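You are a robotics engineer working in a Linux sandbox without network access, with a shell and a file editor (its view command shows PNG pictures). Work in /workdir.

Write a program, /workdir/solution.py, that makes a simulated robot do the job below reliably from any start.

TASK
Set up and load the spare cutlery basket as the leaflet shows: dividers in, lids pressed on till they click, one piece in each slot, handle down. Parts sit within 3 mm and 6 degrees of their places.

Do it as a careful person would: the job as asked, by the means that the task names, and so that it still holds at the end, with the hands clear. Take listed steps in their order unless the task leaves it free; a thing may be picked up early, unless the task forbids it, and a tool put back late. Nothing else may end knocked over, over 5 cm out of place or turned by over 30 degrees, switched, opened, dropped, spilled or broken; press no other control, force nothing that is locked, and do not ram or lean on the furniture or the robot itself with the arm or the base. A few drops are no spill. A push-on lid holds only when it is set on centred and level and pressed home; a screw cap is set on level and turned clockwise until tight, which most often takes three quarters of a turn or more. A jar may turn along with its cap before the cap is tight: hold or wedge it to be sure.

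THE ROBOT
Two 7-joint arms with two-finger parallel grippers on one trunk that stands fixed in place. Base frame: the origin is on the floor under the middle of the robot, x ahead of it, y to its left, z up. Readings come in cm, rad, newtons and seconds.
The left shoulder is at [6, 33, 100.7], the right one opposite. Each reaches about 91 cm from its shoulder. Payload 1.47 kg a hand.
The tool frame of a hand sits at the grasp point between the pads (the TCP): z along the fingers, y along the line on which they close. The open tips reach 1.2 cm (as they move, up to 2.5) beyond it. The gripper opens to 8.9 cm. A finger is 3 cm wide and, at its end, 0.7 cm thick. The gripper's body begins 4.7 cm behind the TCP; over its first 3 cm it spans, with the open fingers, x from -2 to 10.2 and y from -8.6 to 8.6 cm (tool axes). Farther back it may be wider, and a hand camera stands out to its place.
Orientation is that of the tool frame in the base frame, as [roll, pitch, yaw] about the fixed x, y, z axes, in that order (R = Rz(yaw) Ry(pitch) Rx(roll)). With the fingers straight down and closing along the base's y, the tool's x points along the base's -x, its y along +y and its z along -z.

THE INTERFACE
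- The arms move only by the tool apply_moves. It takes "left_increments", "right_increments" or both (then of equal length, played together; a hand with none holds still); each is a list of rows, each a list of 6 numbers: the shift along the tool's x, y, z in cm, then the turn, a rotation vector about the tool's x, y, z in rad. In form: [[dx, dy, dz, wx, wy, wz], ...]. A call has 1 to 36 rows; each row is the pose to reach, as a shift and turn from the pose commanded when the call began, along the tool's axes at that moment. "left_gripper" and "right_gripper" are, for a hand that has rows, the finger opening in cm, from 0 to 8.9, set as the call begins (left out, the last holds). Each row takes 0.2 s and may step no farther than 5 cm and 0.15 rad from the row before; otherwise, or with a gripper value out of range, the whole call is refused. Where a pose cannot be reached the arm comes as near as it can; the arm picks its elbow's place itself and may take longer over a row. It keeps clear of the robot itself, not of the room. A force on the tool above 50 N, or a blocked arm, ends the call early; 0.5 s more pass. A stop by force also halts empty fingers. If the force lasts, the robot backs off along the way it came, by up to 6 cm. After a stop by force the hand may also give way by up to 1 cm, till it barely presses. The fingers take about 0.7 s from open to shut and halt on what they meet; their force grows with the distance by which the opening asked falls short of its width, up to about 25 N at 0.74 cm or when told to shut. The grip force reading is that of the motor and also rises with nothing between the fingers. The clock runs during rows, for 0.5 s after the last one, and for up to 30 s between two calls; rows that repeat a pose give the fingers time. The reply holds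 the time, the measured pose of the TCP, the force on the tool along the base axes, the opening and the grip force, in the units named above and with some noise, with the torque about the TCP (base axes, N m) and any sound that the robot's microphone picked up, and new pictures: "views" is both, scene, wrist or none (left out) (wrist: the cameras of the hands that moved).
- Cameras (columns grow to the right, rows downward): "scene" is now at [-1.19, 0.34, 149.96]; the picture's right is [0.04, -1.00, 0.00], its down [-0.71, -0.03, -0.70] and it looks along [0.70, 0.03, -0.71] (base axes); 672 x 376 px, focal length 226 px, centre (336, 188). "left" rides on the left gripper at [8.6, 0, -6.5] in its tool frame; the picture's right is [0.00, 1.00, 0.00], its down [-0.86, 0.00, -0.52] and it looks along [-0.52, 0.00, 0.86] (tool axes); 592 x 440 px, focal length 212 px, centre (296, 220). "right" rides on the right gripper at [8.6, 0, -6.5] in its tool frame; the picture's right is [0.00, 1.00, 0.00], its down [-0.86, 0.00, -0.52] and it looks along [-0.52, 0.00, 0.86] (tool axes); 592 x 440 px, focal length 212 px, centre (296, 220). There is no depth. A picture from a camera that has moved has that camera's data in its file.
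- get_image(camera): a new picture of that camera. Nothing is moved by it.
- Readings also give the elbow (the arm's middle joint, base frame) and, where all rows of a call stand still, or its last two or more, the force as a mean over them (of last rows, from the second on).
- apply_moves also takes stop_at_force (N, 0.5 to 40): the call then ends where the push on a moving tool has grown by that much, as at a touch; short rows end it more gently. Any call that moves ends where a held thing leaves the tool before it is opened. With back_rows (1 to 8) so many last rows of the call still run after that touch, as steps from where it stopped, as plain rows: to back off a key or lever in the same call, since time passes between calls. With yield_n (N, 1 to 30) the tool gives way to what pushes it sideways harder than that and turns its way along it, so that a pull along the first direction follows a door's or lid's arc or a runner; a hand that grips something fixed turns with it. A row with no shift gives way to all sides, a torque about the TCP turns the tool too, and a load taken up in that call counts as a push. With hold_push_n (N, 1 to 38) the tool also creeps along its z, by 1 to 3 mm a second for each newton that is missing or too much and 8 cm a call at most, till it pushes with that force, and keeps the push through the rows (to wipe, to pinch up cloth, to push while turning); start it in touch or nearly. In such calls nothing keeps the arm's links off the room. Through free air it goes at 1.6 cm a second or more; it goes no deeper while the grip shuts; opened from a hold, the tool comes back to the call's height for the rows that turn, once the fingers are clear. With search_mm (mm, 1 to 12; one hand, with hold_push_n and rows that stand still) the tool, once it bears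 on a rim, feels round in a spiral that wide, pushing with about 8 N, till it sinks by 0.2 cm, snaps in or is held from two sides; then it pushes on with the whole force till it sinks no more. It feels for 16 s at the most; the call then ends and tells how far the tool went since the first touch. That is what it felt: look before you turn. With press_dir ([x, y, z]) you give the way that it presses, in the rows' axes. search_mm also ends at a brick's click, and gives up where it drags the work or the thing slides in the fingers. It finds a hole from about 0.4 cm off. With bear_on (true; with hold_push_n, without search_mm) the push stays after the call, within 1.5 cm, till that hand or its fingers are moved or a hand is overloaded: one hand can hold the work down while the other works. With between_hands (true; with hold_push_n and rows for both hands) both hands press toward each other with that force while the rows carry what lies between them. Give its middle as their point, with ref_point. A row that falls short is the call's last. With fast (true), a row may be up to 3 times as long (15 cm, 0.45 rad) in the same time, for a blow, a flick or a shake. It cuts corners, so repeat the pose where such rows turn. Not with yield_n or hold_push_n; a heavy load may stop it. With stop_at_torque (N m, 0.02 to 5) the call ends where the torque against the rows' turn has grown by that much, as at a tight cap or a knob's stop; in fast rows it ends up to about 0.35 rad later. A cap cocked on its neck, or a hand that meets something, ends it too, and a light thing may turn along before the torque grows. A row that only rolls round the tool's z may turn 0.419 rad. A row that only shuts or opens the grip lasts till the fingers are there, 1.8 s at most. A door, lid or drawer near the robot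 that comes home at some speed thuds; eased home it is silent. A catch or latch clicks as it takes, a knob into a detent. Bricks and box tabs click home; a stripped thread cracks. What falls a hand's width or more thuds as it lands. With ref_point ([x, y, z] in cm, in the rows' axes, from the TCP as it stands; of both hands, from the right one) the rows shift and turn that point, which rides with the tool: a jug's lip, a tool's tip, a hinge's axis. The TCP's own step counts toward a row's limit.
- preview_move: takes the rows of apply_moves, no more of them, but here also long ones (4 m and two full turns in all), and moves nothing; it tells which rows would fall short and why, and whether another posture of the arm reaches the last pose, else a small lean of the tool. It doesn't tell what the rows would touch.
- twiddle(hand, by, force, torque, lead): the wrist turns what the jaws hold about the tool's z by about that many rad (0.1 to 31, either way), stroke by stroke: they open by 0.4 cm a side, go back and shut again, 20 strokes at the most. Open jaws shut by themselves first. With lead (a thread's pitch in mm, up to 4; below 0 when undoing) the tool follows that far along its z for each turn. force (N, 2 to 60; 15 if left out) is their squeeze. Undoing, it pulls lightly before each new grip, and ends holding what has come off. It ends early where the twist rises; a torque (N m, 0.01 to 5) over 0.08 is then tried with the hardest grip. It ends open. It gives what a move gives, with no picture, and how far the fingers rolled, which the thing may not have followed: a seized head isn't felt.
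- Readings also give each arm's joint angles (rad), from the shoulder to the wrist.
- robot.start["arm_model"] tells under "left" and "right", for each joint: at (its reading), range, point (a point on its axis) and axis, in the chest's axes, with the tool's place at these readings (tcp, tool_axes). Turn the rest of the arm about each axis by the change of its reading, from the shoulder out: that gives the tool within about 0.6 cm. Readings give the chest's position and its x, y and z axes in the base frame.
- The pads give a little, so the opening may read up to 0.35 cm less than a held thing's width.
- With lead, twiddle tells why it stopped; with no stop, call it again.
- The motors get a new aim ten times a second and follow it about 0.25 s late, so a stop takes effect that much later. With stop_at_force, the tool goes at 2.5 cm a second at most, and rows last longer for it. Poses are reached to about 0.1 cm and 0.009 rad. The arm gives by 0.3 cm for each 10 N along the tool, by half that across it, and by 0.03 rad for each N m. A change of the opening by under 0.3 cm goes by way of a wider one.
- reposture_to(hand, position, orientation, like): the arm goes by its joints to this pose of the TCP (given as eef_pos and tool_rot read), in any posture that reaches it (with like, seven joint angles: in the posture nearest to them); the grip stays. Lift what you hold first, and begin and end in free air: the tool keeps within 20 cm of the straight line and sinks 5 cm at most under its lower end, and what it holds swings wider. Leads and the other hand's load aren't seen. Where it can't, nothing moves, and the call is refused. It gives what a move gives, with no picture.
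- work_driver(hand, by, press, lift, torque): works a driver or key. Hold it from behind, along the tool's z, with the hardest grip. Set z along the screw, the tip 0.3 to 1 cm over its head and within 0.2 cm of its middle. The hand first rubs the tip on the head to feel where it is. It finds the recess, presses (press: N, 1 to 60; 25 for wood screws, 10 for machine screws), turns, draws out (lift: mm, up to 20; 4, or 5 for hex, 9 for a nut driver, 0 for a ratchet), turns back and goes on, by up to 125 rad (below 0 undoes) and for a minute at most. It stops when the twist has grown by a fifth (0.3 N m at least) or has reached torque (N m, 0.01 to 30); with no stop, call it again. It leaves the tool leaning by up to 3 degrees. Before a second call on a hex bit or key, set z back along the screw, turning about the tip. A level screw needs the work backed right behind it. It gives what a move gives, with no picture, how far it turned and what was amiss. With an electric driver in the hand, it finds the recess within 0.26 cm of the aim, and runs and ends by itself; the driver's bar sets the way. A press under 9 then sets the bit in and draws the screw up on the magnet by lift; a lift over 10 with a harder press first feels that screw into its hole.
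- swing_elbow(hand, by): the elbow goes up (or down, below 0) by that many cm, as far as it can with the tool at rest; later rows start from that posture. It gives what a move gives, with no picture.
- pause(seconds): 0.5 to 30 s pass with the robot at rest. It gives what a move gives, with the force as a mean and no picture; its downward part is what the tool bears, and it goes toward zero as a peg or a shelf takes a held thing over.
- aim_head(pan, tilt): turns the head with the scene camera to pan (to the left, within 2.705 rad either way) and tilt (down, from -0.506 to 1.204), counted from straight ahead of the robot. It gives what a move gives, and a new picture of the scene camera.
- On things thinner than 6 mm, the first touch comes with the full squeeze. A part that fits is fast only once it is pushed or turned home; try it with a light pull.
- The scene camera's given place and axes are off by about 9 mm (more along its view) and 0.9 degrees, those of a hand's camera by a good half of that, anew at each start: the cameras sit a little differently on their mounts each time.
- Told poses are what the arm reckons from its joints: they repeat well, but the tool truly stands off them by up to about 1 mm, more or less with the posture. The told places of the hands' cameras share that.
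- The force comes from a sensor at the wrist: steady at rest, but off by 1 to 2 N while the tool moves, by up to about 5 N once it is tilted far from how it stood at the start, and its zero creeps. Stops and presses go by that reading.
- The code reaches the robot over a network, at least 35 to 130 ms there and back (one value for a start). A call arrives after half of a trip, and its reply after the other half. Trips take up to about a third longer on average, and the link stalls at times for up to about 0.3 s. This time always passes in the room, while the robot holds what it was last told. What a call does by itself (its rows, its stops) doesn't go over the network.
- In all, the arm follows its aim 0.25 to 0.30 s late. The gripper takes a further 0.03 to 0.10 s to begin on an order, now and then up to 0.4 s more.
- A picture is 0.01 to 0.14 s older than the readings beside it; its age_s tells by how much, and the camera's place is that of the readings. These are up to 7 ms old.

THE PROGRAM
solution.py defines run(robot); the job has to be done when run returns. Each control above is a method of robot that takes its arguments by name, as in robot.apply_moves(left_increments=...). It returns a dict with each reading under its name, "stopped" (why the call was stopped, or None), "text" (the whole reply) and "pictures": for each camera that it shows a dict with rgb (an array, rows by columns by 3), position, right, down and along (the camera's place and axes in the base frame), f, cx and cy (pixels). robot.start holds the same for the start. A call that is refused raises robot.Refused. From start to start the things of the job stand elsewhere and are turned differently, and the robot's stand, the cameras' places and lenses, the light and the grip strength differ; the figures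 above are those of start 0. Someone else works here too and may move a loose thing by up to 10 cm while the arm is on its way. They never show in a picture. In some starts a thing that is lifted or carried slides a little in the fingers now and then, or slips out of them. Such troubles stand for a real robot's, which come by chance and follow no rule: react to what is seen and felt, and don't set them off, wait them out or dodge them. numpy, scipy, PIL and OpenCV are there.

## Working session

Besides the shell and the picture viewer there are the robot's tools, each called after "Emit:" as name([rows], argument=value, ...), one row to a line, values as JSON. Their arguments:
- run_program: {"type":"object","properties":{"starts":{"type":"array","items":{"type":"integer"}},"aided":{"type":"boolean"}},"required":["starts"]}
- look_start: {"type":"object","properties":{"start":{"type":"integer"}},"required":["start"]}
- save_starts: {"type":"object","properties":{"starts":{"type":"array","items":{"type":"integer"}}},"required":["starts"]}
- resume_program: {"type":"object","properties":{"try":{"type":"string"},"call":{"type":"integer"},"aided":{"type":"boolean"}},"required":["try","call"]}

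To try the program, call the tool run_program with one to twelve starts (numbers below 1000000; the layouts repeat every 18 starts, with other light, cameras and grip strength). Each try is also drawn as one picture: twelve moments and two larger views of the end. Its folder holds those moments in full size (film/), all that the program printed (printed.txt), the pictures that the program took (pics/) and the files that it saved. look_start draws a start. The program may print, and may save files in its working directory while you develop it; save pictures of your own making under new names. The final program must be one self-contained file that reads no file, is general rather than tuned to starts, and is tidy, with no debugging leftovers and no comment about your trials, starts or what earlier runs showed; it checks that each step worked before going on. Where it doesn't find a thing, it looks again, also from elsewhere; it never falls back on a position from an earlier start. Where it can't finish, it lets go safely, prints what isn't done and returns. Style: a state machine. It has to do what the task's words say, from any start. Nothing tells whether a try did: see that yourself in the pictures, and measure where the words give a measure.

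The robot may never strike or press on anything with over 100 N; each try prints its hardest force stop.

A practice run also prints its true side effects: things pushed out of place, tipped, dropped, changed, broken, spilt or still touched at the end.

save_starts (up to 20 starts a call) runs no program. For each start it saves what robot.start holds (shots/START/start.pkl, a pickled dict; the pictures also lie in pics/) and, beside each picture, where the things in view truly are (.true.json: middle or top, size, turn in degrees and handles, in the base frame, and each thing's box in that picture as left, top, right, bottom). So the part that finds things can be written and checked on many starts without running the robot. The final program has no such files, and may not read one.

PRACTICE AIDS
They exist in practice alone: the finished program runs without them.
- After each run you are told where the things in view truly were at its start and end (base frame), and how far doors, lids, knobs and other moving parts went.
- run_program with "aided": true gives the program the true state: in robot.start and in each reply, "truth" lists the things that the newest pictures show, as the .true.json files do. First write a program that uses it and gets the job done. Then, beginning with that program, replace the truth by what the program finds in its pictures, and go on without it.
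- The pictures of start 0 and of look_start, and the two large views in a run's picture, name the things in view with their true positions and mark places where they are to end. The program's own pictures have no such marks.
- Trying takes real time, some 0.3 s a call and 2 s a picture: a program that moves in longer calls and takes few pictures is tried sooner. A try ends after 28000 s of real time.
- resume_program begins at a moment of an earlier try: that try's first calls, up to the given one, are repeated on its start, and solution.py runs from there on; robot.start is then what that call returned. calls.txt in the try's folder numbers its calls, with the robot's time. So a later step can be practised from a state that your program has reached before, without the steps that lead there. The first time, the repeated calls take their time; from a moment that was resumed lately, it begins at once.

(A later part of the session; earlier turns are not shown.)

```bash
cd /workdir; cat dev/hooks.py dev/lib.py dev/build.py dev/vm.py; cat tmp/touch.py; ls runs; ls runs/014_start1 | head -80; du -sh runs; df -h . | tail -1
```

```text
# ================================================================ development hooks
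import copyreg, glob, pickle, time, traceback, os
np.set_printoptions(suppress=True, linewidth=220, precision=2)
DEV = dict(calls=0, state='', shots=0, truth=[], job=None)
_KINDS = {'basket': BASKET, 'divider': DIVIDER, 'lid': LID, **{p.name: p for p in PIECES}}
def _show(p): return np.round(np.r_[p[:3, 3], Rotation.from_matrix(p[:3, :3]).as_euler('xyz', degrees=True)], 2)
def _pack(o):
    if isinstance(o, (Basket, Divider, Lid, Piece)): return ('K', o.name)
    if isinstance(o, Part): return ('P', o.kind.name, o.pose)
    if isinstance(o, Step): return ('S', o.label)
    if isinstance(o, Box): return ('B', o.pose, o.half)
    if isinstance(o, Arm): return ('A', o.side)
    if isinstance(o, Plan): return ('N', [_pack(x) for x in o])
    if isinstance(o, list): return ('L', [_pack(x) for x in o])
    return ('V', o)
def _unpack(o, job):
    t = o[0]
    if t == 'K': return _KINDS[o[1]]
    if t == 'P':
        for p in job.bench.loose:
            if p.kind.name == o[1] and np.array_equal(p.pose, o[2]): return p
        return Part(_KINDS[o[1]], o[2])
    if t == 'S': return next(s for s in STEPS if s.label == o[1])
    if t == 'B': return Box(o[1], o[2])
    if t == 'A': return job.arms[o[1] == 'right']
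    if t == 'N': return Plan(*[_unpack(x, job) for x in o[1]])
    if t == 'L': return [_unpack(x, job) for x in o[1]]
    return o[1]
def _save(job, state):
    link = job.arms[0].link
    d = dict(state=state, calls=DEV['calls'], time=link.readings['time'], model=link.readings['arm_model'],
             pose=link.readings['left_eef_pos'],
             job={k: _pack(v) for k, v in vars(job).items() if k not in ('arms', 'bench')},
             bench={k: _pack(v) for k, v in vars(job.bench).items()},
             arms=[{k: _pack(v) for k, v in vars(a).items() if k not in ('link', 'linkage')} for a in job.arms])
    pickle.dump(d, open(f"state_{DEV['calls']:04d}_{state}.pkl", 'wb'))
_call = Link.call
def _logged_call(self, control, **a):
    DEV['calls'] += 1
    r = _call(self, control, **a)
    if 'truth' in r and control == 'get_image': DEV['truth'] = r['truth']
    if control != 'get_image':
        h = a.get('hand') or ('left' if 'left_increments' in a else 'right')
        extra = [l for l in r['text'].split('\n') if not l.startswith(('left_', 'right_', 'chest', 'head', 'time', 'right joints', 'left joints', 'stops so far'))]
        print(f"  {DEV['calls']} t{r['time']:.0f}", h[0], control[:3], len(a.get(h + '_increments', [])) or '', r[h + '_eef_pos'], 'F', r[h + '_wrist_force'],
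              'w', r[h + '_gripper_width'], 'q', np.round(r[h + '_joint angles'], 1).tolist(), *[e[:260] for e in extra])
    return r
Link.call = _logged_call
_look = Arm.look
def _logged_look(self):
    picture = self.link.call("get_image", camera=self.side)["pictures"][self.side]
    job = DEV['job']
    name = f"v{DEV['calls']:04d}_{DEV['state']}_{self.side[0]}.pkl"
    other = job.other(self)
    pickle.dump(dict(picture={k: (np.asarray(v, np.uint8) if k == 'rgb' else v) for k, v in picture.items()}, tool=self.pose, opening=self.opening, correction=self.correction, truth=DEV['truth'],
                     basket=job.bench.basket, load=_pack(self.load), other=(other.pose, other.opening, _pack(other.load)), fitted=_pack(job.bench.fitted),
                     label=job.todo[0].label if job.todo else ''), open(name, 'wb'))
    print('  look', name)
    if job.todo and DEV['state'] not in ('search', 'calibrate', 'find_basket'):
        kind = job.todo[0].kind.name
        for t in DEV['truth']:
            if kind in t['name'] and np.linalg.norm(np.array(t['centre'])[:2] - self.pose[:2, 3]) < 13:
                print('     T', t['name'], t['centre'], t['yaw'], t['tilt'], t['foot_top_z'])
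        for arm in job.arms:
            if arm.load:
                k = arm.load.kind; mid = placed(arm.pose @ arm.load.pose, (k.length / 2, 0, 0) if k in PIECES else (0, 0, 3.65 if k is DIVIDER else 1.1))
                near = [t for t in DEV['truth'] if k.name in t['name'] and np.linalg.norm(t['centre'] - mid) < 3]
                for t in near: print('     HELD', k.name, 'truth - model', np.array(t['centre']) - mid, 'truth', t['yaw'], t['tilt'], 'model', _show(arm.pose @ arm.load.pose)[3:])
    return View(picture, self.pose, self.opening, self.correction)
Arm.look = _logged_look
_refine = refine
def refine(view, pose, kind, spread, screens=(), reach=8.0, pivot=np.eye(4)):
    fit = _refine(view, pose, kind, spread, screens, reach, pivot)
    if DEV['state'] != 'search':
        d = step_between(pose @ pivot, fit.pose @ pivot)
        mid = placed(fit.pose, ((kind.length / 2 if kind in PIECES else 0), 0, 0))
        print('     fit', getattr(kind, 'name', type(kind).__name__), 'share %.2f' % fit.share, 'moved', d[:3], np.degrees(d[3:]), 'at', mid, _show(fit.pose)[3:])
    return fit
_calibrate = calibrate
def calibrate(views, basket):
    c, fit = _calibrate(views, basket)
    print('     calibration', _show(c), 'basket', _show(fit.pose), 'share %.2f' % fit.share, len(views))
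    return c, fit
def _wrap(name):
    method = getattr(Job, name)
    def wrapped(self):
        DEV['state'] = name; _save(self, name)
        print(f"== {name} {self.todo[0].label if self.todo else ''} (call {DEV['calls']}, cpu {time.process_time():.0f}, real {time.time() - DEV['t0']:.0f})")
        if STOP and STOP(self, name): return State.DONE
        out = method(self)
        if name == 'search':
            for p in self.bench.loose: print('     loose', p.kind.name, _show(p.pose))
        if name == 'choose' and out is State.PICK:
            print('     plan', self.plan.arm.side, _show(self.plan.part.pose), self.plan[2:])
        return out
    setattr(Job, name, wrapped)
for _s in State:
    if _s is not State.DONE: _wrap(_s.name.lower())
def run(robot):
    DEV['t0'] = time.time()
    state = State.FIND_BASKET
    if 'arm_model' not in robot.start:
        for f in sorted(glob.glob('/workdir/runs/*/state_*.pkl'), reverse=True):
            d = pickle.load(open(f, 'rb'))
            if abs(d['time'] - robot.start['time']) < 0.25 and np.allclose(d['pose'], robot.start['left_eef_pos'], atol=0.06) and d['state'] != 'recover': break
        else: raise SystemExit('no state')
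        print('resuming', f)
        robot.start['arm_model'] = d['model']; DEV['calls'] = d['calls']
        job = Job(robot)
        for k, v in d['bench'].items(): setattr(job.bench, k, _unpack(v, job))
        for k, v in d['job'].items(): setattr(job, k, _unpack(v, job))
        for a, s in zip(job.arms, d['arms']):
            for k, v in s.items(): setattr(a, k, _unpack(v, job))
        state = State[d['state'].upper()]
    else:
        job = Job(robot)
    DEV['job'] = job
    job.run(state)
    print('real', time.time() - DEV['t0'], 'cpu', time.process_time())
import sys,glob,pickle,os,json,time
sys.path.insert(0,'/workdir/dev')
for f in sorted(glob.glob('/workdir/src/*.py')): exec(compile(open(f).read(),f,'exec'))
from PIL import Image, ImageDraw
np.set_printoptions(suppress=True,linewidth=200,precision=3)
def stack(ims,out,c=1):
    w=max(i.width for i in ims);h=max(i.height for i in ims)
    W=Image.new('RGB',(w*c,h*((len(ims)+c-1)//c)))
    for k,i in enumerate(ims): W.paste(i,((k%c)*w,(k//c)*h))
    W.save(out)
def load(f): return pickle.load(open(glob.glob(f)[0],'rb'))
def tool_of(r,h): return pose_of(r[h+'_eef_pos'],Rotation.from_euler('xyz',r[h+'_tool_rot']).as_matrix())
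def old_view(f,corr=np.eye(4)):
    d=load(f); h=d['cam']; return View(d,pose_of(*d[h+'_pose']),d[h+'_w'],corr)
def new_view(f,corr=None):
    d=load(f); v=View(d['picture'],d['tool'],d['opening'],d['correction'] if corr is None else corr); v.d=d; return v
def show(p): return np.round(np.r_[p[:3,3],Rotation.from_matrix(p[:3,:3]).as_euler('xyz',degrees=True)],2)
def draw(view,items,scale=1,crop=None,label='',screens=()):
    im=Image.fromarray(view.rgb.astype(np.uint8)).resize((592*scale,440*scale),Image.BICUBIC); dr=ImageDraw.Draw(im)
    for pose,shape in items:
        e=shape.edges(placed(inverse(pose),view.camera[:3,3])); uv=(view.project(placed(pose,e.points))+.5)*scale
        for u,v in uv: dr.rectangle([u-.5,v-.5,u+.5,v+.5],fill=(255,0,255))
        P,px,n,_=match_edges(view,view.camera,pose,shape,screens,1.3)
        for u,v in (px+.5)*scale: dr.rectangle([u-.5,v-.5,u+.5,v+.5],fill=(0,255,0))
    if crop: im=im.crop(tuple(int(c*scale) for c in crop))
    ImageDraw.Draw(im).text((3,3),label,fill=(255,255,0)); return im
def linkages(i=6):
    s=load(f'/workdir/shots/{i}/start.pkl'); ch=pose_of(s['chest position'],np.transpose(s['chest axes']))
    return {h:Linkage(s['arm_model'][h],ch) for h in ('left','right')}
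import sys,glob
text=''.join(open(f).read() for f in sorted(glob.glob('/workdir/src/*.py')))
if len(sys.argv)>1:
    text+=open('/workdir/dev/hooks.py').read()+'\nSTOP = '+(sys.argv[2] if len(sys.argv)>2 else 'None')+'\n'
open('/workdir/solution.py','w').write(text)
compile(text,'solution.py','exec'); print(text.count('\n'),'lines')
from lib import *
import argparse
ap=argparse.ArgumentParser(); ap.add_argument('files',nargs='+'); ap.add_argument('-c',type=int,default=3); ap.add_argument('-s',type=float,default=1); ap.add_argument('--crop')
a=ap.parse_args(); ims=[]
for f in a.files:
    im=Image.fromarray(load(f)['picture']['rgb'])
    if a.crop: im=im.crop(tuple(map(int,a.crop.split(','))))
    im=im.resize((int(im.width*a.s),int(im.height*a.s)),Image.BICUBIC); ImageDraw.Draw(im).text((3,3),f[5:],fill=(255,255,0)); ims.append(im)
stack(ims,'/workdir/tmp/a.png',min(a.c,len(ims)))
import sys; sys.path.insert(0,'/workdir/dev')
from lib import *
ims=[]
for f in sys.argv[1:]:
    v=new_view(f); L=v.d['load']; kind=[p for p in PIECES if p.name==L[1]][0]; p=v.tool@L[2]; pv=shift(*placed(inverse(L[2]),(0,0,1.5)))
    st=[s for s in STEPS if s.label==v.d['label']][0]; B=v.d['basket']
    c=refine(v,p,kind,(0.01,0.05,0.05,1,1.5,1),(),6,pv).pose
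    scr=boxes_at(c,kind.boxes,.15)
    lid=refine(v,B@shift(0,st.place[1,3],BASKET.top),LID,(0.15,0.15,.01,.01,.01,.5),scr,5).pose
    print(f[-28:],'tip in lid',placed(inverse(lid),c[:3,3])-(st.place[0,3],0,.8))
    cc=v.project(c[:3,3][None])[0].astype(int)
    crop=(cc[0]-22,cc[1]-35,cc[0]+22,cc[1]+25)
    ims.append(draw(v,[(c,kind),(lid,LID)],8,crop,f[-25:-18],()))
    ims.append(Image.fromarray(v.d['picture']['rgb']).crop(crop).resize((44*8,60*8),Image.BICUBIC))
stack(ims[::2]+ims[1::2],'/workdir/tmp/a.png',len(ims)//2)
002_start1
003_start2
004_start6
005_start6
006_start6
007_start6
008_start6
009_start0
009_start17
009_start6
009_start8
010_start0
010_start1
010_start6
010_start8
011_start0
011_start1
011_start6
011_start8
012_start0
012_start1
012_start12
012_start6
013_start1
013_start6
014_start0
014_start1
014_start17
014_start6
calls.txt
film
film.png
pics
printed.txt
solution.py
state_0000_find_basket.pkl
state_0004_calibrate.pkl
state_0022_search.pkl
state_0029_choose.pkl
state_0029_pick.pkl
state_0037_insert_divider.pkl
state_0047_choose.pkl
state_0047_pick.pkl
state_0055_insert_divider.pkl
state_0065_choose.pkl
state_0065_pick.pkl
state_0071_insert_divider.pkl
state_0081_choose.pkl
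state_0081_pick.pkl
state_0089_set_lid.pkl
state_0096_press_lid.pkl
state_0102_choose.pkl
state_0102_pick.pkl
state_0109_recover.pkl
state_0111_find_basket.pkl
state_0114_calibrate.pkl
state_0114_search.pkl
state_0122_choose.pkl
state_0122_pick.pkl
state_0129_set_lid.pkl
state_0137_press_lid.pkl
state_0143_choose.pkl
state_0143_pick.pkl
state_0151_set_lid.pkl
state_0159_press_lid.pkl
state_0165_choose.pkl
state_0165_pick.pkl
state_0172_set_lid.pkl
state_0179_press_lid.pkl
state_0185_choose.pkl
state_0185_pick.pkl
state_0192_hand_over.pkl
state_0204_insert_piece.pkl
state_0231_choose.pkl
state_0231_pick.pkl
state_0238_hand_over.pkl
state_0249_insert_piece.pkl
state_0278_recover.pkl
state_0279_find_basket.pkl
state_0280_recover.pkl
v0004_find_basket_r.pkl
v0006_calibrate_r.pkl
v0008_calibrate_r.pkl
v0010_calibrate_r.pkl
v0012_calibrate_r.pkl
v0016_calibrate_l.pkl
v0018_calibrate_l.pkl
v0020_calibrate_l.pkl
v0022_calibrate_l.pkl
v0024_search_l.pkl
v0027_search_r.pkl
v0029_search_r.pkl
v0033_pick_l.pkl
v0039_insert_divider_l.pkl
v0041_insert_divider_l.pkl
v0047_insert_divider_l.pkl
v0051_pick_r.pkl
v0057_insert_divider_r.pkl
v0059_insert_divider_r.pkl
v0065_insert_divider_r.pkl
v0067_pick_r.pkl
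v0073_insert_divider_r.pkl
v0075_insert_divider_r.pkl
v0081_insert_divider_r.pkl
v0085_pick_l.pkl
v0092_set_lid_l.pkl
v0097_press_lid_l.pkl
v0102_press_lid_l.pkl
v0106_pick_r.pkl
988M	runs
/dev/vda        252G  2.5G   79G   3% /
```

```bash
cd /workdir; cat dev/fake.py; grep -v "^  " runs/014_start1/printed.txt | tail -60; ls start0/pics
```

```text
"""Kinematic stand-in: no physics, no vision.  python3 dev/fake.py X0 Y0 seed [v]"""
from lib import *
import lib, traceback
G=lib.__dict__
class FakeRobot:
    class Refused(Exception): pass
    def __init__(s,verbose):
        s.start=load('/workdir/shots/6/start.pkl'); s.r={k:v for k,v in s.start.items() if k!='pictures'}; s.L=linkages(); s.v=verbose; s.t=0; s.n=0; s.width=0; s.worst=0
    def setp(s,h,p,q):
        s.r[h+'_eef_pos']=p[:3,3].tolist(); s.r[h+'_tool_rot']=Rotation.from_matrix(p[:3,:3]).as_euler('xyz').tolist(); s.r[h+'_joint angles']=list(q)
    def reply(s,stopped=None,text=''): s.n+=1; return dict(s.r,text=text,stopped=stopped)
    def apply_moves(s,**a):
        for h in ('left','right'):
            if h+'_increments' in a:
                p0=tool_of(s.r,h); q=np.array([s.r[h+'_joint angles']]); rows=a[h+'_increments']; text=''
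                p=p0@nudge(np.array(rows[-1])); q,st=s.L[h].solve(np.array([p]),q,ease=(0.3,)*6)
                if np.isinf(st[0]): text='out of reach'
                else: s.worst=max(s.worst,st[0])
                s.setp(h,p,q[0]); s.t+=.2*len(rows)+.7
                if h+'_gripper' in a:
                    g=a[h+'_gripper']; s.r[h+'_gripper_width']=g if g>0 else s.width
                if s.v: print('   ',h[0],'move',show(p),np.round(q[0],1),np.round(st,1))
        return s.reply(text=text+' heard: snap')
    def reposture_to(s,hand,position,orientation,like):
        s.t+=1+np.abs(np.array(like)-s.r[hand+'_joint angles']).max()*1.6
        p=pose_of(position,Rotation.from_euler('xyz',orientation).as_matrix()); s.setp(hand,p,like)
        if s.v: print('   ',hand[0],'swing',show(p),np.round(like,1))
        return s.reply()
def scene(X0,Y0,seed):
    rng=np.random.default_rng(seed); parts=[Part(DIVIDER,shift(X0,Y0+d,MAT_Z)) for d in (5.2,0,-5.2)]
    for k,ys in zip(PIECES,((41.5,37.1,32.7),(27.9,22.8,17.7),(-18.3,-22.7,-27.1),(-31.6,-36,-40.4))): parts+=[Part(k,shift(X0+5.5,Y0+y,76.2)) for y in ys]
    for y in (39,18,-16,-37):
        for _ in range(500):
            if abs(y)>30 and rng.random()<.3: p=shift(X0+rng.uniform(0,10),Y0+np.sign(y)*rng.uniform(49,54),MAT_Z-.8)@turn('z',rng.uniform(0,180))
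            else: p=shift(X0+rng.uniform(-4.5,0),Y0+y+rng.uniform(-4,5),MAT_Z)@turn('z',rng.uniform(0,180))
            if clearance(skin(boxes_at(p,LID.boxes)),[b for o in parts for b in o.boxes()+boxes_at(o.pose,o.kind.holder)])>1.0: break
        parts.append(Part(LID,p))
    return shift(X0+16.2,Y0-1.95,MAT_Z),parts
class FakeView:
    def tint_at(s,n,p): return np.full(len(p),50.)
def simulate(X0,Y0,seed,verbose=False):
    R=FakeRobot(verbose); job=Job(R); B,parts=scene(X0,Y0,seed)
    Arm.look=lambda s: FakeView()
    G['find_basket']=lambda v,c: B
    G['calibrate']=lambda v,b: (np.eye(4),Fit(b,1))
    G['refine']=lambda views,pose,*a,**k: Fit(pose,1)
    def fp(view,kind,centre,size,*a,**k):
        src=job.bench.loose if job.bench.front is not None else parts
        return [p.pose for p in src if p.kind is kind and (np.abs(middle_of(p)[:2]-centre)<size).all()]
    G['find_parts']=fp
    close=Arm.__dict__.get('_close') or Arm.close; Arm._close=close
    def cl(s,l,w): R.width=w; close(s,l,w); R.width=0
    Arm.close=cl
    state=State.FIND_BASKET; log=[]; t=time.process_time()
    while state is not State.DONE:
        try:
            if verbose: print(state.name,job.todo[0].label if job.todo else '')
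            was=state; state=getattr(job,state.name.lower())()
            if was is State.CHOOSE and state is State.PICK: log.append(job.plan.arm.side[0]+str(job.plan.grip)+('R' if job.plan.relay else ''))
            if len(log)>40: raise Trouble('loop')
        except Trouble as e:
            log.append(f'!! {job.todo[0].label if job.todo else ""} {state.name}: {e}')
            if verbose: traceback.print_exc()
            break
    print((X0,Y0,seed),'t %.0f calls %d cpu %.0f worst %.1f'%(R.t,R.n,time.process_time()-t,R.worst),*log,flush=True); return job
if __name__=='__main__':
    if len(sys.argv)>3: simulate(float(sys.argv[1]),float(sys.argv[2]),int(sys.argv[3]),len(sys.argv)>4)
    else:
        from multiprocessing import Pool
        seed=int(sys.argv[1]) if len(sys.argv)>1 else 0
        def one(a): simulate(*a)
        with Pool(2) as P: P.map(one,[(x,y,seed*100+i) for i,(x,y) in enumerate(((63,-5.5),(63,4.5),(58,-.5),(53,-.5),(53,-5.5),(48,4.5),(48,-10.5),(48,-15.5),(48,-.5),(48,-5.5),(43,-5.5),(43,-.5)))],1)
== find_basket divider 1 (call 0, cpu 1, real 0)
== calibrate divider 1 (call 4, cpu 2, real 13)
== search divider 1 (call 22, cpu 7, real 69)
== choose divider 1 (call 29, cpu 19, real 112)
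== pick divider 1 (call 29, cpu 20, real 112)
== insert_divider divider 1 (call 37, cpu 21, real 135)
== choose divider 2 (call 47, cpu 22, real 164)
== pick divider 2 (call 47, cpu 22, real 165)
== insert_divider divider 2 (call 55, cpu 24, real 183)
== choose divider 3 (call 65, cpu 25, real 210)
== pick divider 3 (call 65, cpu 25, real 211)
== insert_divider divider 3 (call 71, cpu 26, real 222)
== choose lid 1 (call 81, cpu 27, real 248)
== pick lid 1 (call 81, cpu 27, real 249)
== set_lid lid 1 (call 89, cpu 28, real 266)
== press_lid lid 1 (call 96, cpu 29, real 284)
== choose lid 2 (call 102, cpu 30, real 299)
== pick lid 2 (call 102, cpu 30, real 301)
lid 2: the fingers did not get hold of the lid
== recover lid 2 (call 109, cpu 31, real 315)
== find_basket lid 2 (call 111, cpu 31, real 318)
== calibrate lid 2 (call 114, cpu 34, real 325)
== search lid 2 (call 114, cpu 34, real 325)
== choose lid 2 (call 122, cpu 39, real 352)
== pick lid 2 (call 122, cpu 40, real 352)
== set_lid lid 2 (call 129, cpu 40, real 365)
== press_lid lid 2 (call 137, cpu 42, real 389)
== choose lid 3 (call 143, cpu 42, real 409)
== pick lid 3 (call 143, cpu 43, real 410)
== set_lid lid 3 (call 151, cpu 44, real 427)
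== press_lid lid 3 (call 159, cpu 45, real 452)
== choose lid 4 (call 165, cpu 46, real 470)
== pick lid 4 (call 165, cpu 46, real 470)
== set_lid lid 4 (call 172, cpu 47, real 487)
== press_lid lid 4 (call 179, cpu 48, real 507)
== choose dinner fork 1 (call 185, cpu 49, real 524)
== pick dinner fork 1 (call 185, cpu 49, real 524)
== hand_over dinner fork 1 (call 192, cpu 50, real 541)
== insert_piece dinner fork 1 (call 204, cpu 52, real 573)
== choose dinner fork 2 (call 231, cpu 55, real 645)
== pick dinner fork 2 (call 231, cpu 56, real 646)
== hand_over dinner fork 2 (call 238, cpu 56, real 661)
== insert_piece dinner fork 2 (call 249, cpu 60, real 693)
dinner fork 2: the handle does not go into its slot
== recover dinner fork 2 (call 278, cpu 62, real 761)
== find_basket dinner fork 2 (call 279, cpu 62, real 763)
dinner fork 2: reposture_to was refused: it found no way there; nothing moved
== recover dinner fork 2 (call 280, cpu 63, real 765)
real 764.5307593345642 cpu 62.939141229
000_left.json
000_left.png
000_right.json
000_right.png
000_scene.json
000_scene.png
```

```bash
cd /workdir; export OMP_NUM_THREADS=1; awk '/== insert_piece dinner fork 1/,0' runs/014_start1/printed.txt | cut -c1-210 | head -150; ls runs/014_start1/v*insert_piece*; ls runs/01[0-3]*/v*insert_piece*
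```

```text
== insert_piece dinner fork 1 (call 204, cpu 52, real 573)
  205 t381 l rep  [34.88, 44.22, 105.26] F [0.3, 0.1, -0.8] w 2.81 q [-0.4, -0.7, -0.1, 2.4, 0.2, 1.3, -1.2]
  206 t383 r app 3 [52.86, -22.38, 87.84] F [0.3, -0.5, -0.3] w 2.44 q [-0.3, 0.3, 0.1, 2.1, 1.0, 1.2, -2.3]
  207 t385 r rep  [58.28, 6.68, 110.71] F [0.0, -0.4, 0.0] w 2.44 q [0.8, 0.3, -0.0, 1.5, -0.5, 1.0, -2.2]
  208 t387 r app 4 [58.29, 6.68, 105.74] F [0.1, -0.5, -0.3] w 2.44 q [0.8, 0.3, -0.0, 1.6, -0.5, 0.9, -2.1]
  look v0209_insert_piece_r.pkl
     T dinner fork [59.0, 6.6, 96.7] -90.0 2 [86.9, 106.5]
     HELD dinner fork truth - model [ 0.17 -0.07 -0.12] truth -90.0 2 model [-18.7  -89.77  18.85]
     fit dinner fork share 0.95 moved [-0.   -0.01 -0.04] [ 0.08  0.53 -0.04] at [58.79  6.67 96.82] [ -2.75 -89.25   2.98]
     fit Assembly share 0.80 moved [-0.07  0.03  0.03] [-0.01 -0.06 -0.17] at [69.3  -2.32 74.83] [-0.01 -0.06 -0.3 ]
  210 t390 r app 9 [72.01, 6.75, 103.85] F [0.2, -0.6, -0.3] w 2.44 q [0.6, 0.7, -0.0, 1.0, -0.4, 0.9, -2.3]
  look v0211_insert_piece_r.pkl
     T dinner fork [72.9, 6.7, 94.8] -91.0 1 [85.0, 104.6]
     HELD dinner fork truth - model [ 0.22 -0.08 -0.14] truth -91.0 1 model [ 138.56  -89.55 -138.85]
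     fit dinner fork share 0.63 moved [-0.   -0.   -0.01] [-0.05  0.16  0.42] at [72.67  6.73 94.94] [-146.2   -89.78  145.87]
     fit lid share 0.87 moved [ 0.2  -0.05  0.  ] [0.   0.   0.02] at [69.55  6.67 82.7 ] [ 0.    0.   -0.29]
  212 t393 r app 20 [72.13, 6.67, 102.39] F [0.3, -0.4, 0.6] w 2.44 q [0.6, 0.7, -0.0, 1.1, -0.5, 0.9, -2.3] stopped in row 13 (right hand): the force on the tool changed by as much as was asked; the commanded 
  look v0213_insert_piece_r.pkl
     T dinner fork [73.0, 6.6, 93.3] -91.0 1 [83.5, 103.1]
     HELD dinner fork truth - model [ 0.18 -0.04 -0.  ] truth -91.0 1 model [-154.52  -89.61  154.1 ]
     fit dinner fork share 0.61 moved [-0.    0.02 -0.  ] [-0.13 -0.14  0.04] at [72.84  6.65 93.3 ] [-157.18  -89.46  156.63]
     fit lid share 0.82 moved [ 0.24 -0.04  0.  ] [0.   0.   0.06] at [69.59  6.68 82.7 ] [ 0.    0.   -0.25]
  214 t394 r app 3 [72.24, 6.66, 102.97] F [0.2, -0.4, -0.3] w 2.44 q [0.6, 0.7, 0.0, 1.0, -0.4, 0.9, -2.3]
  215 t397 r app 16 [72.26, 6.6, 102.39] F [0.3, -0.4, 0.9] w 2.44 q [0.6, 0.7, 0.0, 1.1, -0.4, 0.9, -2.3] stopped in row 10 (right hand): the force on the tool changed by as much as was asked; the commanded po
  look v0216_insert_piece_r.pkl
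     T dinner fork [73.1, 6.6, 93.3] -90.0 1 [83.5, 103.1]
     HELD dinner fork truth - model [ 0.21 -0.07 -0.  ] truth -90.0 1 model [ 86.81 -89.69 -86.77]
     fit dinner fork share 0.58 moved [-0.    0.01 -0.01] [-0.03 -0.05  0.14] at [72.9   6.66 93.3 ] [ 101.41  -89.83 -101.39]
     fit lid share 0.82 moved [ 0.22 -0.04  0.  ] [-0.    0.    0.02] at [69.57  6.68 82.7 ] [-0.    0.   -0.28]
  217 t398 r app 3 [72.27, 6.71, 102.98] F [0.0, -0.5, -0.4] w 2.44 q [0.6, 0.7, 0.0, 1.0, -0.4, 0.9, -2.3]
  218 t401 r app 16 [72.27, 6.66, 102.4] F [0.4, -0.3, 0.5] w 2.44 q [0.6, 0.7, 0.0, 1.0, -0.4, 0.9, -2.3] stopped in row 10 (right hand): the force on the tool changed by as much as was asked; the commanded po
  look v0219_insert_piece_r.pkl
     T dinner fork [73.1, 6.6, 93.3] -91.0 1 [83.5, 103.1]
     HELD dinner fork truth - model [ 0.19 -0.03 -0.  ] truth -91.0 1 model [-95.07 -89.65  94.61]
     fit dinner fork share 0.65 moved [-0.    0.01 -0.  ] [-0.08  0.06  0.02] at [72.9   6.64 93.3 ] [-86.27 -89.63  85.73]
     fit lid share 0.80 moved [ 0.21 -0.04  0.  ] [0.   0.   0.07] at [69.56  6.68 82.7 ] [ 0.    0.   -0.23]
  220 t402 r app 3 [72.06, 6.55, 103.0] F [0.3, -0.4, -0.5] w 2.44 q [0.6, 0.7, 0.0, 1.1, -0.4, 0.9, -2.3]
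  221 t405 r app 16 [72.09, 6.63, 102.39] F [0.3, -0.4, 0.7] w 2.44 q [0.6, 0.7, 0.0, 1.1, -0.4, 0.9, -2.3] stopped in row 10 (right hand): the force on the tool changed by as much as was asked; the commanded p
  look v0222_insert_piece_r.pkl
     T dinner fork [72.9, 6.6, 93.3] -90.0 1 [83.5, 103.1]
     HELD dinner fork truth - model [ 0.18 -0.1  -0.  ] truth -90.0 1 model [ 81.33 -89.85 -81.39]
     fit dinner fork share 0.82 moved [ 0.   -0.02 -0.01] [ 0.06 -2.86 -0.05] at [73.13  6.69 93.3 ] [ 176.01  -87.15 -176.02]
     fit lid share 0.81 moved [ 0.19 -0.08  0.  ] [ 0.  0. -0.] at [69.54  6.64 82.7 ] [ 0.    0.   -0.31]
  223 t406 r app 3 [72.16, 6.72, 103.04] F [-0.1, -0.5, -0.6] w 2.44 q [0.6, 0.8, 0.0, 0.9, -0.4, 1.0, -2.4]
  224 t409 r app 16 [72.25, 6.72, 102.44] F [0.4, -0.4, 0.7] w 2.44 q [0.6, 0.8, 0.0, 1.0, -0.4, 1.0, -2.4] stopped in row 10 (right hand): the force on the tool changed by as much as was asked; the commanded p
  look v0225_insert_piece_r.pkl
     T dinner fork [72.6, 6.7, 93.3] -91.0 4 [83.5, 103.1]
     HELD dinner fork truth - model [-0.24 -0.05 -0.  ] truth -91.0 4 model [ 69.88 -89.92 -70.38]
     fit dinner fork share 0.86 moved [-0.   -0.01  0.  ] [ 0.05  2.47 -0.15] at [72.49  6.77 93.32] [  5.19 -87.5   -5.64]
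     fit lid share 0.83 moved [ 0.22 -0.05  0.  ] [ 0.   -0.   -0.03] at [69.57  6.67 82.7 ] [ 0.   -0.   -0.34]
  226 t410 r app 3 [72.08, 6.47, 103.0] F [0.4, -0.3, -0.4] w 2.44 q [0.6, 0.7, 0.0, 1.0, -0.4, 0.9, -2.3]
  227 t414 r app 16 [72.19, 6.56, 101.4] F [0.1, -0.5, -0.3] w 2.44 q [0.6, 0.7, 0.0, 1.1, -0.5, 0.9, -2.3]
  228 t418 r app 16 [72.11, 6.54, 94.27] F [0.7, -0.5, -0.2] w 2.44 q [0.6, 0.8, -0.0, 1.2, -0.5, 0.7, -2.2]
  229 t419 r app 1 [72.11, 6.55, 94.27] F [0.2, -0.6, 0.0] w 3.52 q [0.6, 0.8, -0.0, 1.2, -0.5, 0.7, -2.2]
  230 t421 r app 6 [68.65, 6.52, 101.21] F [0.4, -0.5, 0.2] w 3.52 q [0.6, 0.6, 0.0, 1.3, -0.5, 0.8, -2.2]
  look v0231_insert_piece_r.pkl
     T dinner fork [72.8, 6.6, 85.0] -90.0 1 [75.2, 94.8]
     fit Assembly share 0.73 moved [ 0.14 -0.04  0.02] [ 0.02  0.05 -0.03] at [69.43 -2.35 74.82] [ 0.02  0.05 -0.34]
== choose dinner fork 2 (call 231, cpu 55, real 645)
     plan left [58.37 36.81 76.2   0.01 -0.   -0.72] (0, 0, False)
== pick dinner fork 2 (call 231, cpu 56, real 646)
  232 t424 r rep  [34.87, -44.31, 105.36] F [0.3, -0.4, 0.3] w 3.52 q [-0.4, -0.7, -0.1, 2.4, 0.2, 1.3, -1.2]
  233 t426 l rep  [61.07, 36.71, 87.16] F [0.5, 0.5, -0.4] w 2.81 q [-0.1, 0.2, 0.1, 2.3, 0.1, 0.2, -0.2]
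  look v0234_pick_l.pkl
     T dinner fork [68.3, 36.6, 76.2] -90.0 90 [75.8, 76.7]
     T dinner fork [68.3, 32.2, 76.2] -90.0 90 [75.8, 76.7]
     fit dinner fork share 0.92 moved [-0.08  0.01  0.11] [ 0.02 -0.1   0.03] at [59.13 36.89 76.32] [  0.02  -0.1  179.61]
     fit dinner fork share 0.71 moved [ 0.2   0.08 -0.8 ] [ 0.78 -0.53 -3.21] at [59.28 32.4  75.44] [  0.79  -0.51 178.67]
  235 t428 l app 3 [61.05, 36.88, 81.27] F [0.2, 0.6, -0.5] w 2.81 q [-0.2, 0.3, 0.1, 2.3, 0.2, -0.0, -0.2]
  236 t430 l app 9 [61.11, 36.87, 78.27] F [-0.2, 0.7, -0.3] w 2.81 q [-0.2, 0.4, 0.1, 2.3, 0.2, -0.1, -0.3]
  237 t431 l app 1 [61.11, 36.87, 78.27] F [-0.3, 0.6, -0.3] w 1.4 q [-0.2, 0.4, 0.1, 2.3, 0.2, -0.1, -0.3]
  238 t433 l app 6 [61.13, 36.84, 84.25] F [-0.3, 0.4, -1.2] w 1.4 q [-0.2, 0.3, 0.1, 2.3, 0.2, 0.1, -0.2]
== hand_over dinner fork 2 (call 238, cpu 56, real 661)
  239 t438 l app 9 [51.12, 36.91, 100.22] F [-0.5, 0.8, -1.1] w 1.4 q [-0.1, -0.4, 0.0, 2.5, 0.1, 0.5, -0.2]
  240 t441 l rep  [48.09, -6.02, 93.86] F [1.4, -0.3, -1.6] w 1.4 q [0.4, 0.2, 0.2, 2.0, 0.5, 0.7, -1.3]
  241 t444 l app 6 [52.85, -6.19, 83.72] F [1.7, -0.1, -1.2] w 1.4 q [0.4, 0.5, 0.2, 1.9, 0.6, 0.6, -1.5]
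  242 t446 r rep  [52.97, -26.71, 85.58] F [0.3, -0.5, 0.4] w 3.52 q [-0.4, 0.4, 0.1, 2.1, 1.0, 1.2, -2.4]
  look v0243_hand_over_l.pkl
     T dinner fork [52.8, -13.4, 81.7] 180.0 90 [81.2, 82.2]
     HELD dinner fork truth - model [-0.08 -0.09 -0.07] truth 180.0 90 model [ -0.18  -0.13 -89.99]
     fit dinner fork share 0.98 moved [-0.06 -0.02 -0.15] [ 0.01 -0.59 -0.19] at [ 52.84 -13.26  81.68] [ -0.17  -0.72 -90.18]
  look v0244_hand_over_r.pkl
     HELD dinner fork truth - model [-0.04 -0.14  0.02] truth 180.0 90 model [ -0.17  -0.72 -90.18]
     fit Head share 0.84 moved [ 0.21 -0.02 -0.  ] [-0.   -1.11 -0.  ] at [52.85 -3.69 81.49] [ -0.18  -1.83 -90.18]
  245 t447 r app 2 [52.77, -25.2, 84.78] F [0.1, -0.6, 0.2] w 3.52 q [-0.3, 0.4, 0.1, 2.1, 1.0, 1.2, -2.4]
  246 t450 r app 9 [52.77, -22.43, 82.6] F [0.5, -0.5, 0.4] w 3.52 q [-0.3, 0.4, 0.2, 2.1, 1.0, 1.1, -2.4]
  247 t451 r app 1 [52.75, -22.42, 82.71] F [0.5, -0.5, 0.1] w 2.44 q [-0.3, 0.4, 0.2, 2.1, 1.0, 1.1, -2.4]
  248 t452 l app 1 [52.88, -6.18, 83.69] F [0.9, 0.3, -1.3] w 2.81 q [0.4, 0.5, 0.2, 1.9, 0.6, 0.6, -1.5]
  249 t453 l app 4 [52.89, -5.7, 90.61] F [0.9, -0.3, -0.8] w 2.81 q [0.4, 0.4, 0.2, 1.9, 0.5, 0.7, -1.4]
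== insert_piece dinner fork 2 (call 249, cpu 60, real 693)
  250 t455 l rep  [34.87, 44.26, 105.27] F [0.1, -0.2, -0.6] w 2.81 q [-0.4, -0.7, -0.1, 2.4, 0.2, 1.3, -1.2]
  251 t457 r app 3 [52.8, -22.49, 87.71] F [0.3, -0.5, -0.3] w 2.44 q [-0.3, 0.3, 0.2, 2.1, 1.0, 1.2, -2.3]
  252 t460 r rep  [58.35, 6.7, 110.76] F [0.4, -0.8, -0.4] w 2.44 q [0.8, 0.3, -0.0, 1.5, -0.5, 1.0, -2.2]
  253 t461 r app 4 [58.42, 6.66, 105.74] F [0.2, -0.6, -0.2] w 2.44 q [0.8, 0.3, -0.0, 1.6, -0.5, 0.9, -2.1]
  look v0254_insert_piece_r.pkl
     T dinner fork [59.2, 6.5, 96.6] -91.0 2 [86.8, 106.4]
     HELD dinner fork truth - model [ 0.21 -0.13 -0.22] truth -91.0 2 model [-73.68 -89.82  73.6 ]
     fit dinner fork share 0.84 moved [-0.   -0.04 -0.03] [ 0.17  0.59 -0.46] at [58.94  6.65 96.82] [ 24.62 -89.29 -24.54]
     fit Assembly share 0.79 moved [-0.08  0.03  0.01] [-0.02 -0.02  0.08] at [69.36 -2.33 74.81] [-0.02 -0.02 -0.26]
  255 t464 r app 7 [68.8, 6.73, 103.75] F [0.4, -0.7, -0.6] w 2.44 q [0.7, 0.6, -0.0, 1.2, -0.5, 0.9, -2.3]
  look v0256_insert_piece_r.pkl
     T dinner fork [72.8, 6.6, 85.0] -90.0 1 [75.2, 94.8]
     T dinner fork [69.7, 6.6, 94.7] -91.0 1 [84.9, 104.5]
     HELD dinner fork truth - model [ 0.25 -0.08 -0.14] truth -91.0 1 model [ 164.11  -89.77 -164.25]
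     fit dinner fork share 0.68 moved [-0.   -0.02 -0.  ] [0.08 0.04 0.38] at [69.45  6.61 94.84] [-119.39  -89.64  119.31]
     fit lid share 0.88 moved [ 0.14 -0.03  0.  ] [ 0.   -0.    0.09] at [69.54  6.68 82.7 ] [ 0.   -0.   -0.17]
  257 t467 r app 19 [68.93, 6.74, 102.41] F [0.6, -0.5, 0.8] w 2.44 q [0.7, 0.6, -0.0, 1.2, -0.5, 0.8, -2.2] stopped in row 12 (right hand): the force on the tool changed by as much as was asked; the commanded 
  look v0258_insert_piece_r.pkl
     T dinner fork [72.8, 6.6, 85.0] -90.0 1 [75.2, 94.8]
     T dinner fork [69.9, 6.6, 93.3] -91.0 1 [83.5, 103.1]
     HELD dinner fork truth - model [ 0.32 -0.02 -0.  ] truth -91.0 1 model [-119.39  -89.64  119.31]
     fit dinner fork share 0.63 moved [-0.  0. -0.] [-0.02 -0.2  -0.06] at [69.61  6.63 93.3 ] [-145.76  -89.54  145.67]
     fit lid share 0.90 moved [ 0.15 -0.02  0.  ] [ 0.   -0.    0.06] at [69.55  6.69 82.7 ] [ 0.  -0.  -0.2]
  259 t468 r app 3 [68.95, 6.72, 102.99] F [0.0, -0.6, -0.2] w 2.44 q [0.7, 0.6, -0.0, 1.2, -0.5, 0.9, -2.2]
  260 t471 r app 16 [68.95, 6.79, 102.39] F [0.4, -0.7, 0.5] w 2.44 q [0.7, 0.6, -0.0, 1.2, -0.5, 0.8, -2.2] stopped in row 10 (right hand): the force on the tool changed by as much as was asked; the commanded 
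  look v0261_insert_piece_r.pkl
     T dinner fork [72.8, 6.6, 85.0] -90.0 1 [75.2, 94.8]
     T dinner fork [69.8, 6.7, 93.3] -91.0 2 [83.5, 103.1]
     HELD dinner fork truth - model [ 0.23 -0.06 -0.  ] truth -91.0 2 model [ 85.01 -89.78 -85.1 ]
     fit dinner fork share 0.58 moved [-0. -0. -0.] [0.01 0.12 0.01] at [69.55  6.75 93.3 ] [ 55.43 -89.75 -55.52]
     fit lid share 0.90 moved [ 0.12 -0.03  0.  ] [-0.   -0.    0.07] at [69.52  6.69 82.7 ] [-0.   -0.   -0.19]
  262 t472 r app 3 [68.96, 6.8, 102.97] F [0.3, -0.5, -0.3] w 2.44 q [0.7, 0.6, -0.0, 1.2, -0.5, 0.9, -2.3]
  263 t475 r app 16 [68.97, 6.74, 102.4] F [0.4, -0.3, 0.6] w 2.44 q [0.7, 0.6, -0.0, 1.2, -0.5, 0.8, -2.2] stopped in row 10 (right hand): the force on the tool changed by as much as was asked; the commanded p
  look v0264_insert_piece_r.pkl
     T dinner fork [72.8, 6.6, 85.0] -90.0 1 [75.2, 94.8]
     T dinner fork [69.9, 6.6, 93.3] -91.0 1 [83.5, 103.1]
     HELD dinner fork truth - model [ 0.26 -0.08 -0.  ] truth -91.0 1 model [ 158.39  -89.72 -158.5 ]
     fit dinner fork share 0.60 moved [-0.   -0.01 -0.  ] [ 0.03 -0.09 -0.1 ] at [69.65  6.69 93.3 ] [ 150.26  -89.6  -150.34]
     fit lid share 0.91 moved [ 0.16 -0.02  0.  ] [-0.   -0.    0.08] at [69.56  6.69 82.7 ] [-0.   -0.   -0.19]
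  265 t476 r app 3 [68.84, 6.75, 103.02] F [0.3, -0.8, -0.1] w 2.44 q [0.7, 0.6, -0.0, 1.2, -0.5, 0.8, -2.2]
  266 t479 r app 16 [68.86, 6.77, 102.38] F [0.5, -0.3, 0.6] w 2.44 q [0.7, 0.6, -0.0, 1.2, -0.5, 0.9, -2.2] stopped in row 10 (right hand): the force on the tool changed by as much as was asked; the commanded 
  look v0267_insert_piece_r.pkl
     T dinner fork [72.8, 6.6, 85.0] -90.0 1 [75.2, 94.8]
     T dinner fork [69.7, 6.6, 93.3] -92.0 2 [83.5, 103.1]
     HELD dinner fork truth - model [ 0.24 -0.06  0.  ] truth -92.0 2 model [-45.95 -89.76  45.43]
     fit dinner fork share 0.75 moved [ 0.    0.01 -0.01] [-0.01 -2.47  0.12] at [69.81  6.65 93.3 ] [-172.68  -87.68  172.15]
     fit lid share 0.91 moved [ 0.13 -0.03  0.  ] [ 0.   -0.    0.07] at [69.53  6.68 82.7 ] [ 0.   -0.   -0.19]
  268 t481 r app 3 [68.94, 6.82, 103.04] F [0.5, -0.5, -0.1] w 2.44 q [0.6, 0.6, 0.0, 1.2, -0.4, 0.9, -2.3]
  269 t483 r app 16 [68.97, 6.85, 102.43] F [0.2, -0.6, 0.7] w 2.44 q [0.6, 0.6, 0.0, 1.2, -0.4, 0.9, -2.3] stopped in row 10 (right hand): the force on the tool changed by as much as was asked; the commanded p
  look v0270_insert_piece_r.pkl
     T dinner fork [72.8, 6.6, 85.0] -90.0 1 [75.2, 94.8]
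     T dinner fork [69.4, 6.8, 93.3] -91.0 4 [83.5, 103.1]
     HELD dinner fork truth - model [-0.13  0.01  0.  ] truth -91.0 4 model [ 13.89 -89.84 -14.2 ]
     fit dinner fork share 0.82 moved [-0.    0.01  0.  ] [-0.03  2.41 -0.17] at [69.2   6.82 93.32] [  4.58 -87.42  -4.91]
     fit lid share 0.89 moved [ 0.08 -0.02  0.  ] [ 0.  -0.   0.1] at [69.48  6.7  82.7 ] [ 0.   -0.   -0.16]
  271 t485 r app 3 [68.81, 6.63, 103.01] F [0.4, -0.6, -0.5] w 2.44 q [0.7, 0.6, -0.0, 1.2, -0.5, 0.9, -2.2]
  272 t487 r app 16 [68.86, 6.62, 102.39] F [0.5, -0.7, 0.8] w 2.44 q [0.6, 0.6, 0.0, 1.2, -0.5, 0.8, -2.2] stopped in row 10 (right hand): the force on the tool changed by as much as was asked; the commanded p
  look v0273_insert_piece_r.pkl
     T dinner fork [72.8, 6.6, 85.0] -90.0 1 [75.2, 94.8]
     T dinner fork [69.7, 6.5, 93.3] -91.0 2 [83.5, 103.1]
runs/014_start1/v0209_insert_piece_r.pkl
runs/014_start1/v0211_insert_piece_r.pkl
runs/014_start1/v0213_insert_piece_r.pkl
runs/014_start1/v0216_insert_piece_r.pkl
runs/014_start1/v0219_insert_piece_r.pkl
runs/014_start1/v0222_insert_piece_r.pkl
runs/014_start1/v0225_insert_piece_r.pkl
runs/014_start1/v0231_insert_piece_r.pkl
runs/014_start1/v0254_insert_piece_r.pkl
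runs/014_start1/v0256_insert_piece_r.pkl
runs/014_start1/v0258_insert_piece_r.pkl
runs/014_start1/v0261_insert_piece_r.pkl
runs/014_start1/v0264_insert_piece_r.pkl
runs/014_start1/v0267_insert_piece_r.pkl
runs/014_start1/v0270_insert_piece_r.pkl
runs/014_start1/v0273_insert_piece_r.pkl
runs/014_start1/v0276_insert_piece_r.pkl
runs/012_start0/v0185_insert_piece_r.pkl
runs/012_start0/v0187_insert_piece_r.pkl
runs/012_start0/v0191_insert_piece_r.pkl
runs/012_start0/v0195_insert_piece_r.pkl
runs/012_start0/v0199_insert_piece_r.pkl
runs/012_start0/v0203_insert_piece_r.pkl
runs/012_start1/v0189_insert_piece_r.pkl
runs/012_start1/v0191_insert_piece_r.pkl
runs/012_start1/v0195_insert_piece_r.pkl
runs/012_start1/v0199_insert_piece_r.pkl
runs/012_start1/v0203_insert_piece_r.pkl
runs/012_start1/v0209_insert_piece_r.pkl
runs/012_start1/v0232_insert_piece_r.pkl
runs/012_start1/v0234_insert_piece_r.pkl
runs/012_start1/v0238_insert_piece_r.pkl
runs/012_start1/v0242_insert_piece_r.pkl
runs/012_start1/v0246_insert_piece_r.pkl
runs/012_start1/v0252_insert_piece_r.pkl
runs/012_start1/v0275_insert_piece_r.pkl
runs/012_start1/v0277_insert_piece_r.pkl
runs/012_start1/v0281_insert_piece_r.pkl
runs/012_start1/v0285_insert_piece_r.pkl
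runs/012_start1/v0289_insert_piece_r.pkl
runs/012_start1/v0295_insert_piece_r.pkl
runs/012_start1/v0319_insert_piece_r.pkl
runs/012_start1/v0321_insert_piece_r.pkl
runs/012_start1/v0325_insert_piece_r.pkl
runs/012_start1/v0329_insert_piece_r.pkl
runs/012_start1/v0333_insert_piece_r.pkl
runs/012_start1/v0339_insert_piece_r.pkl
runs/012_start1/v0362_insert_piece_r.pkl
runs/012_start1/v0364_insert_piece_r.pkl
runs/012_start1/v0368_insert_piece_r.pkl
runs/012_start1/v0372_insert_piece_r.pkl
runs/012_start1/v0376_insert_piece_r.pkl
runs/012_start1/v0382_insert_piece_r.pkl
```

```bash
cd /workdir; export OMP_NUM_THREADS=1; python3 dev/vm.py runs/014_start1/v0209* runs/014_start1/v0211* runs/014_start1/v0258* runs/012_start0/v0187* -c 2 -s 1.4
```

```text
(no output)
```

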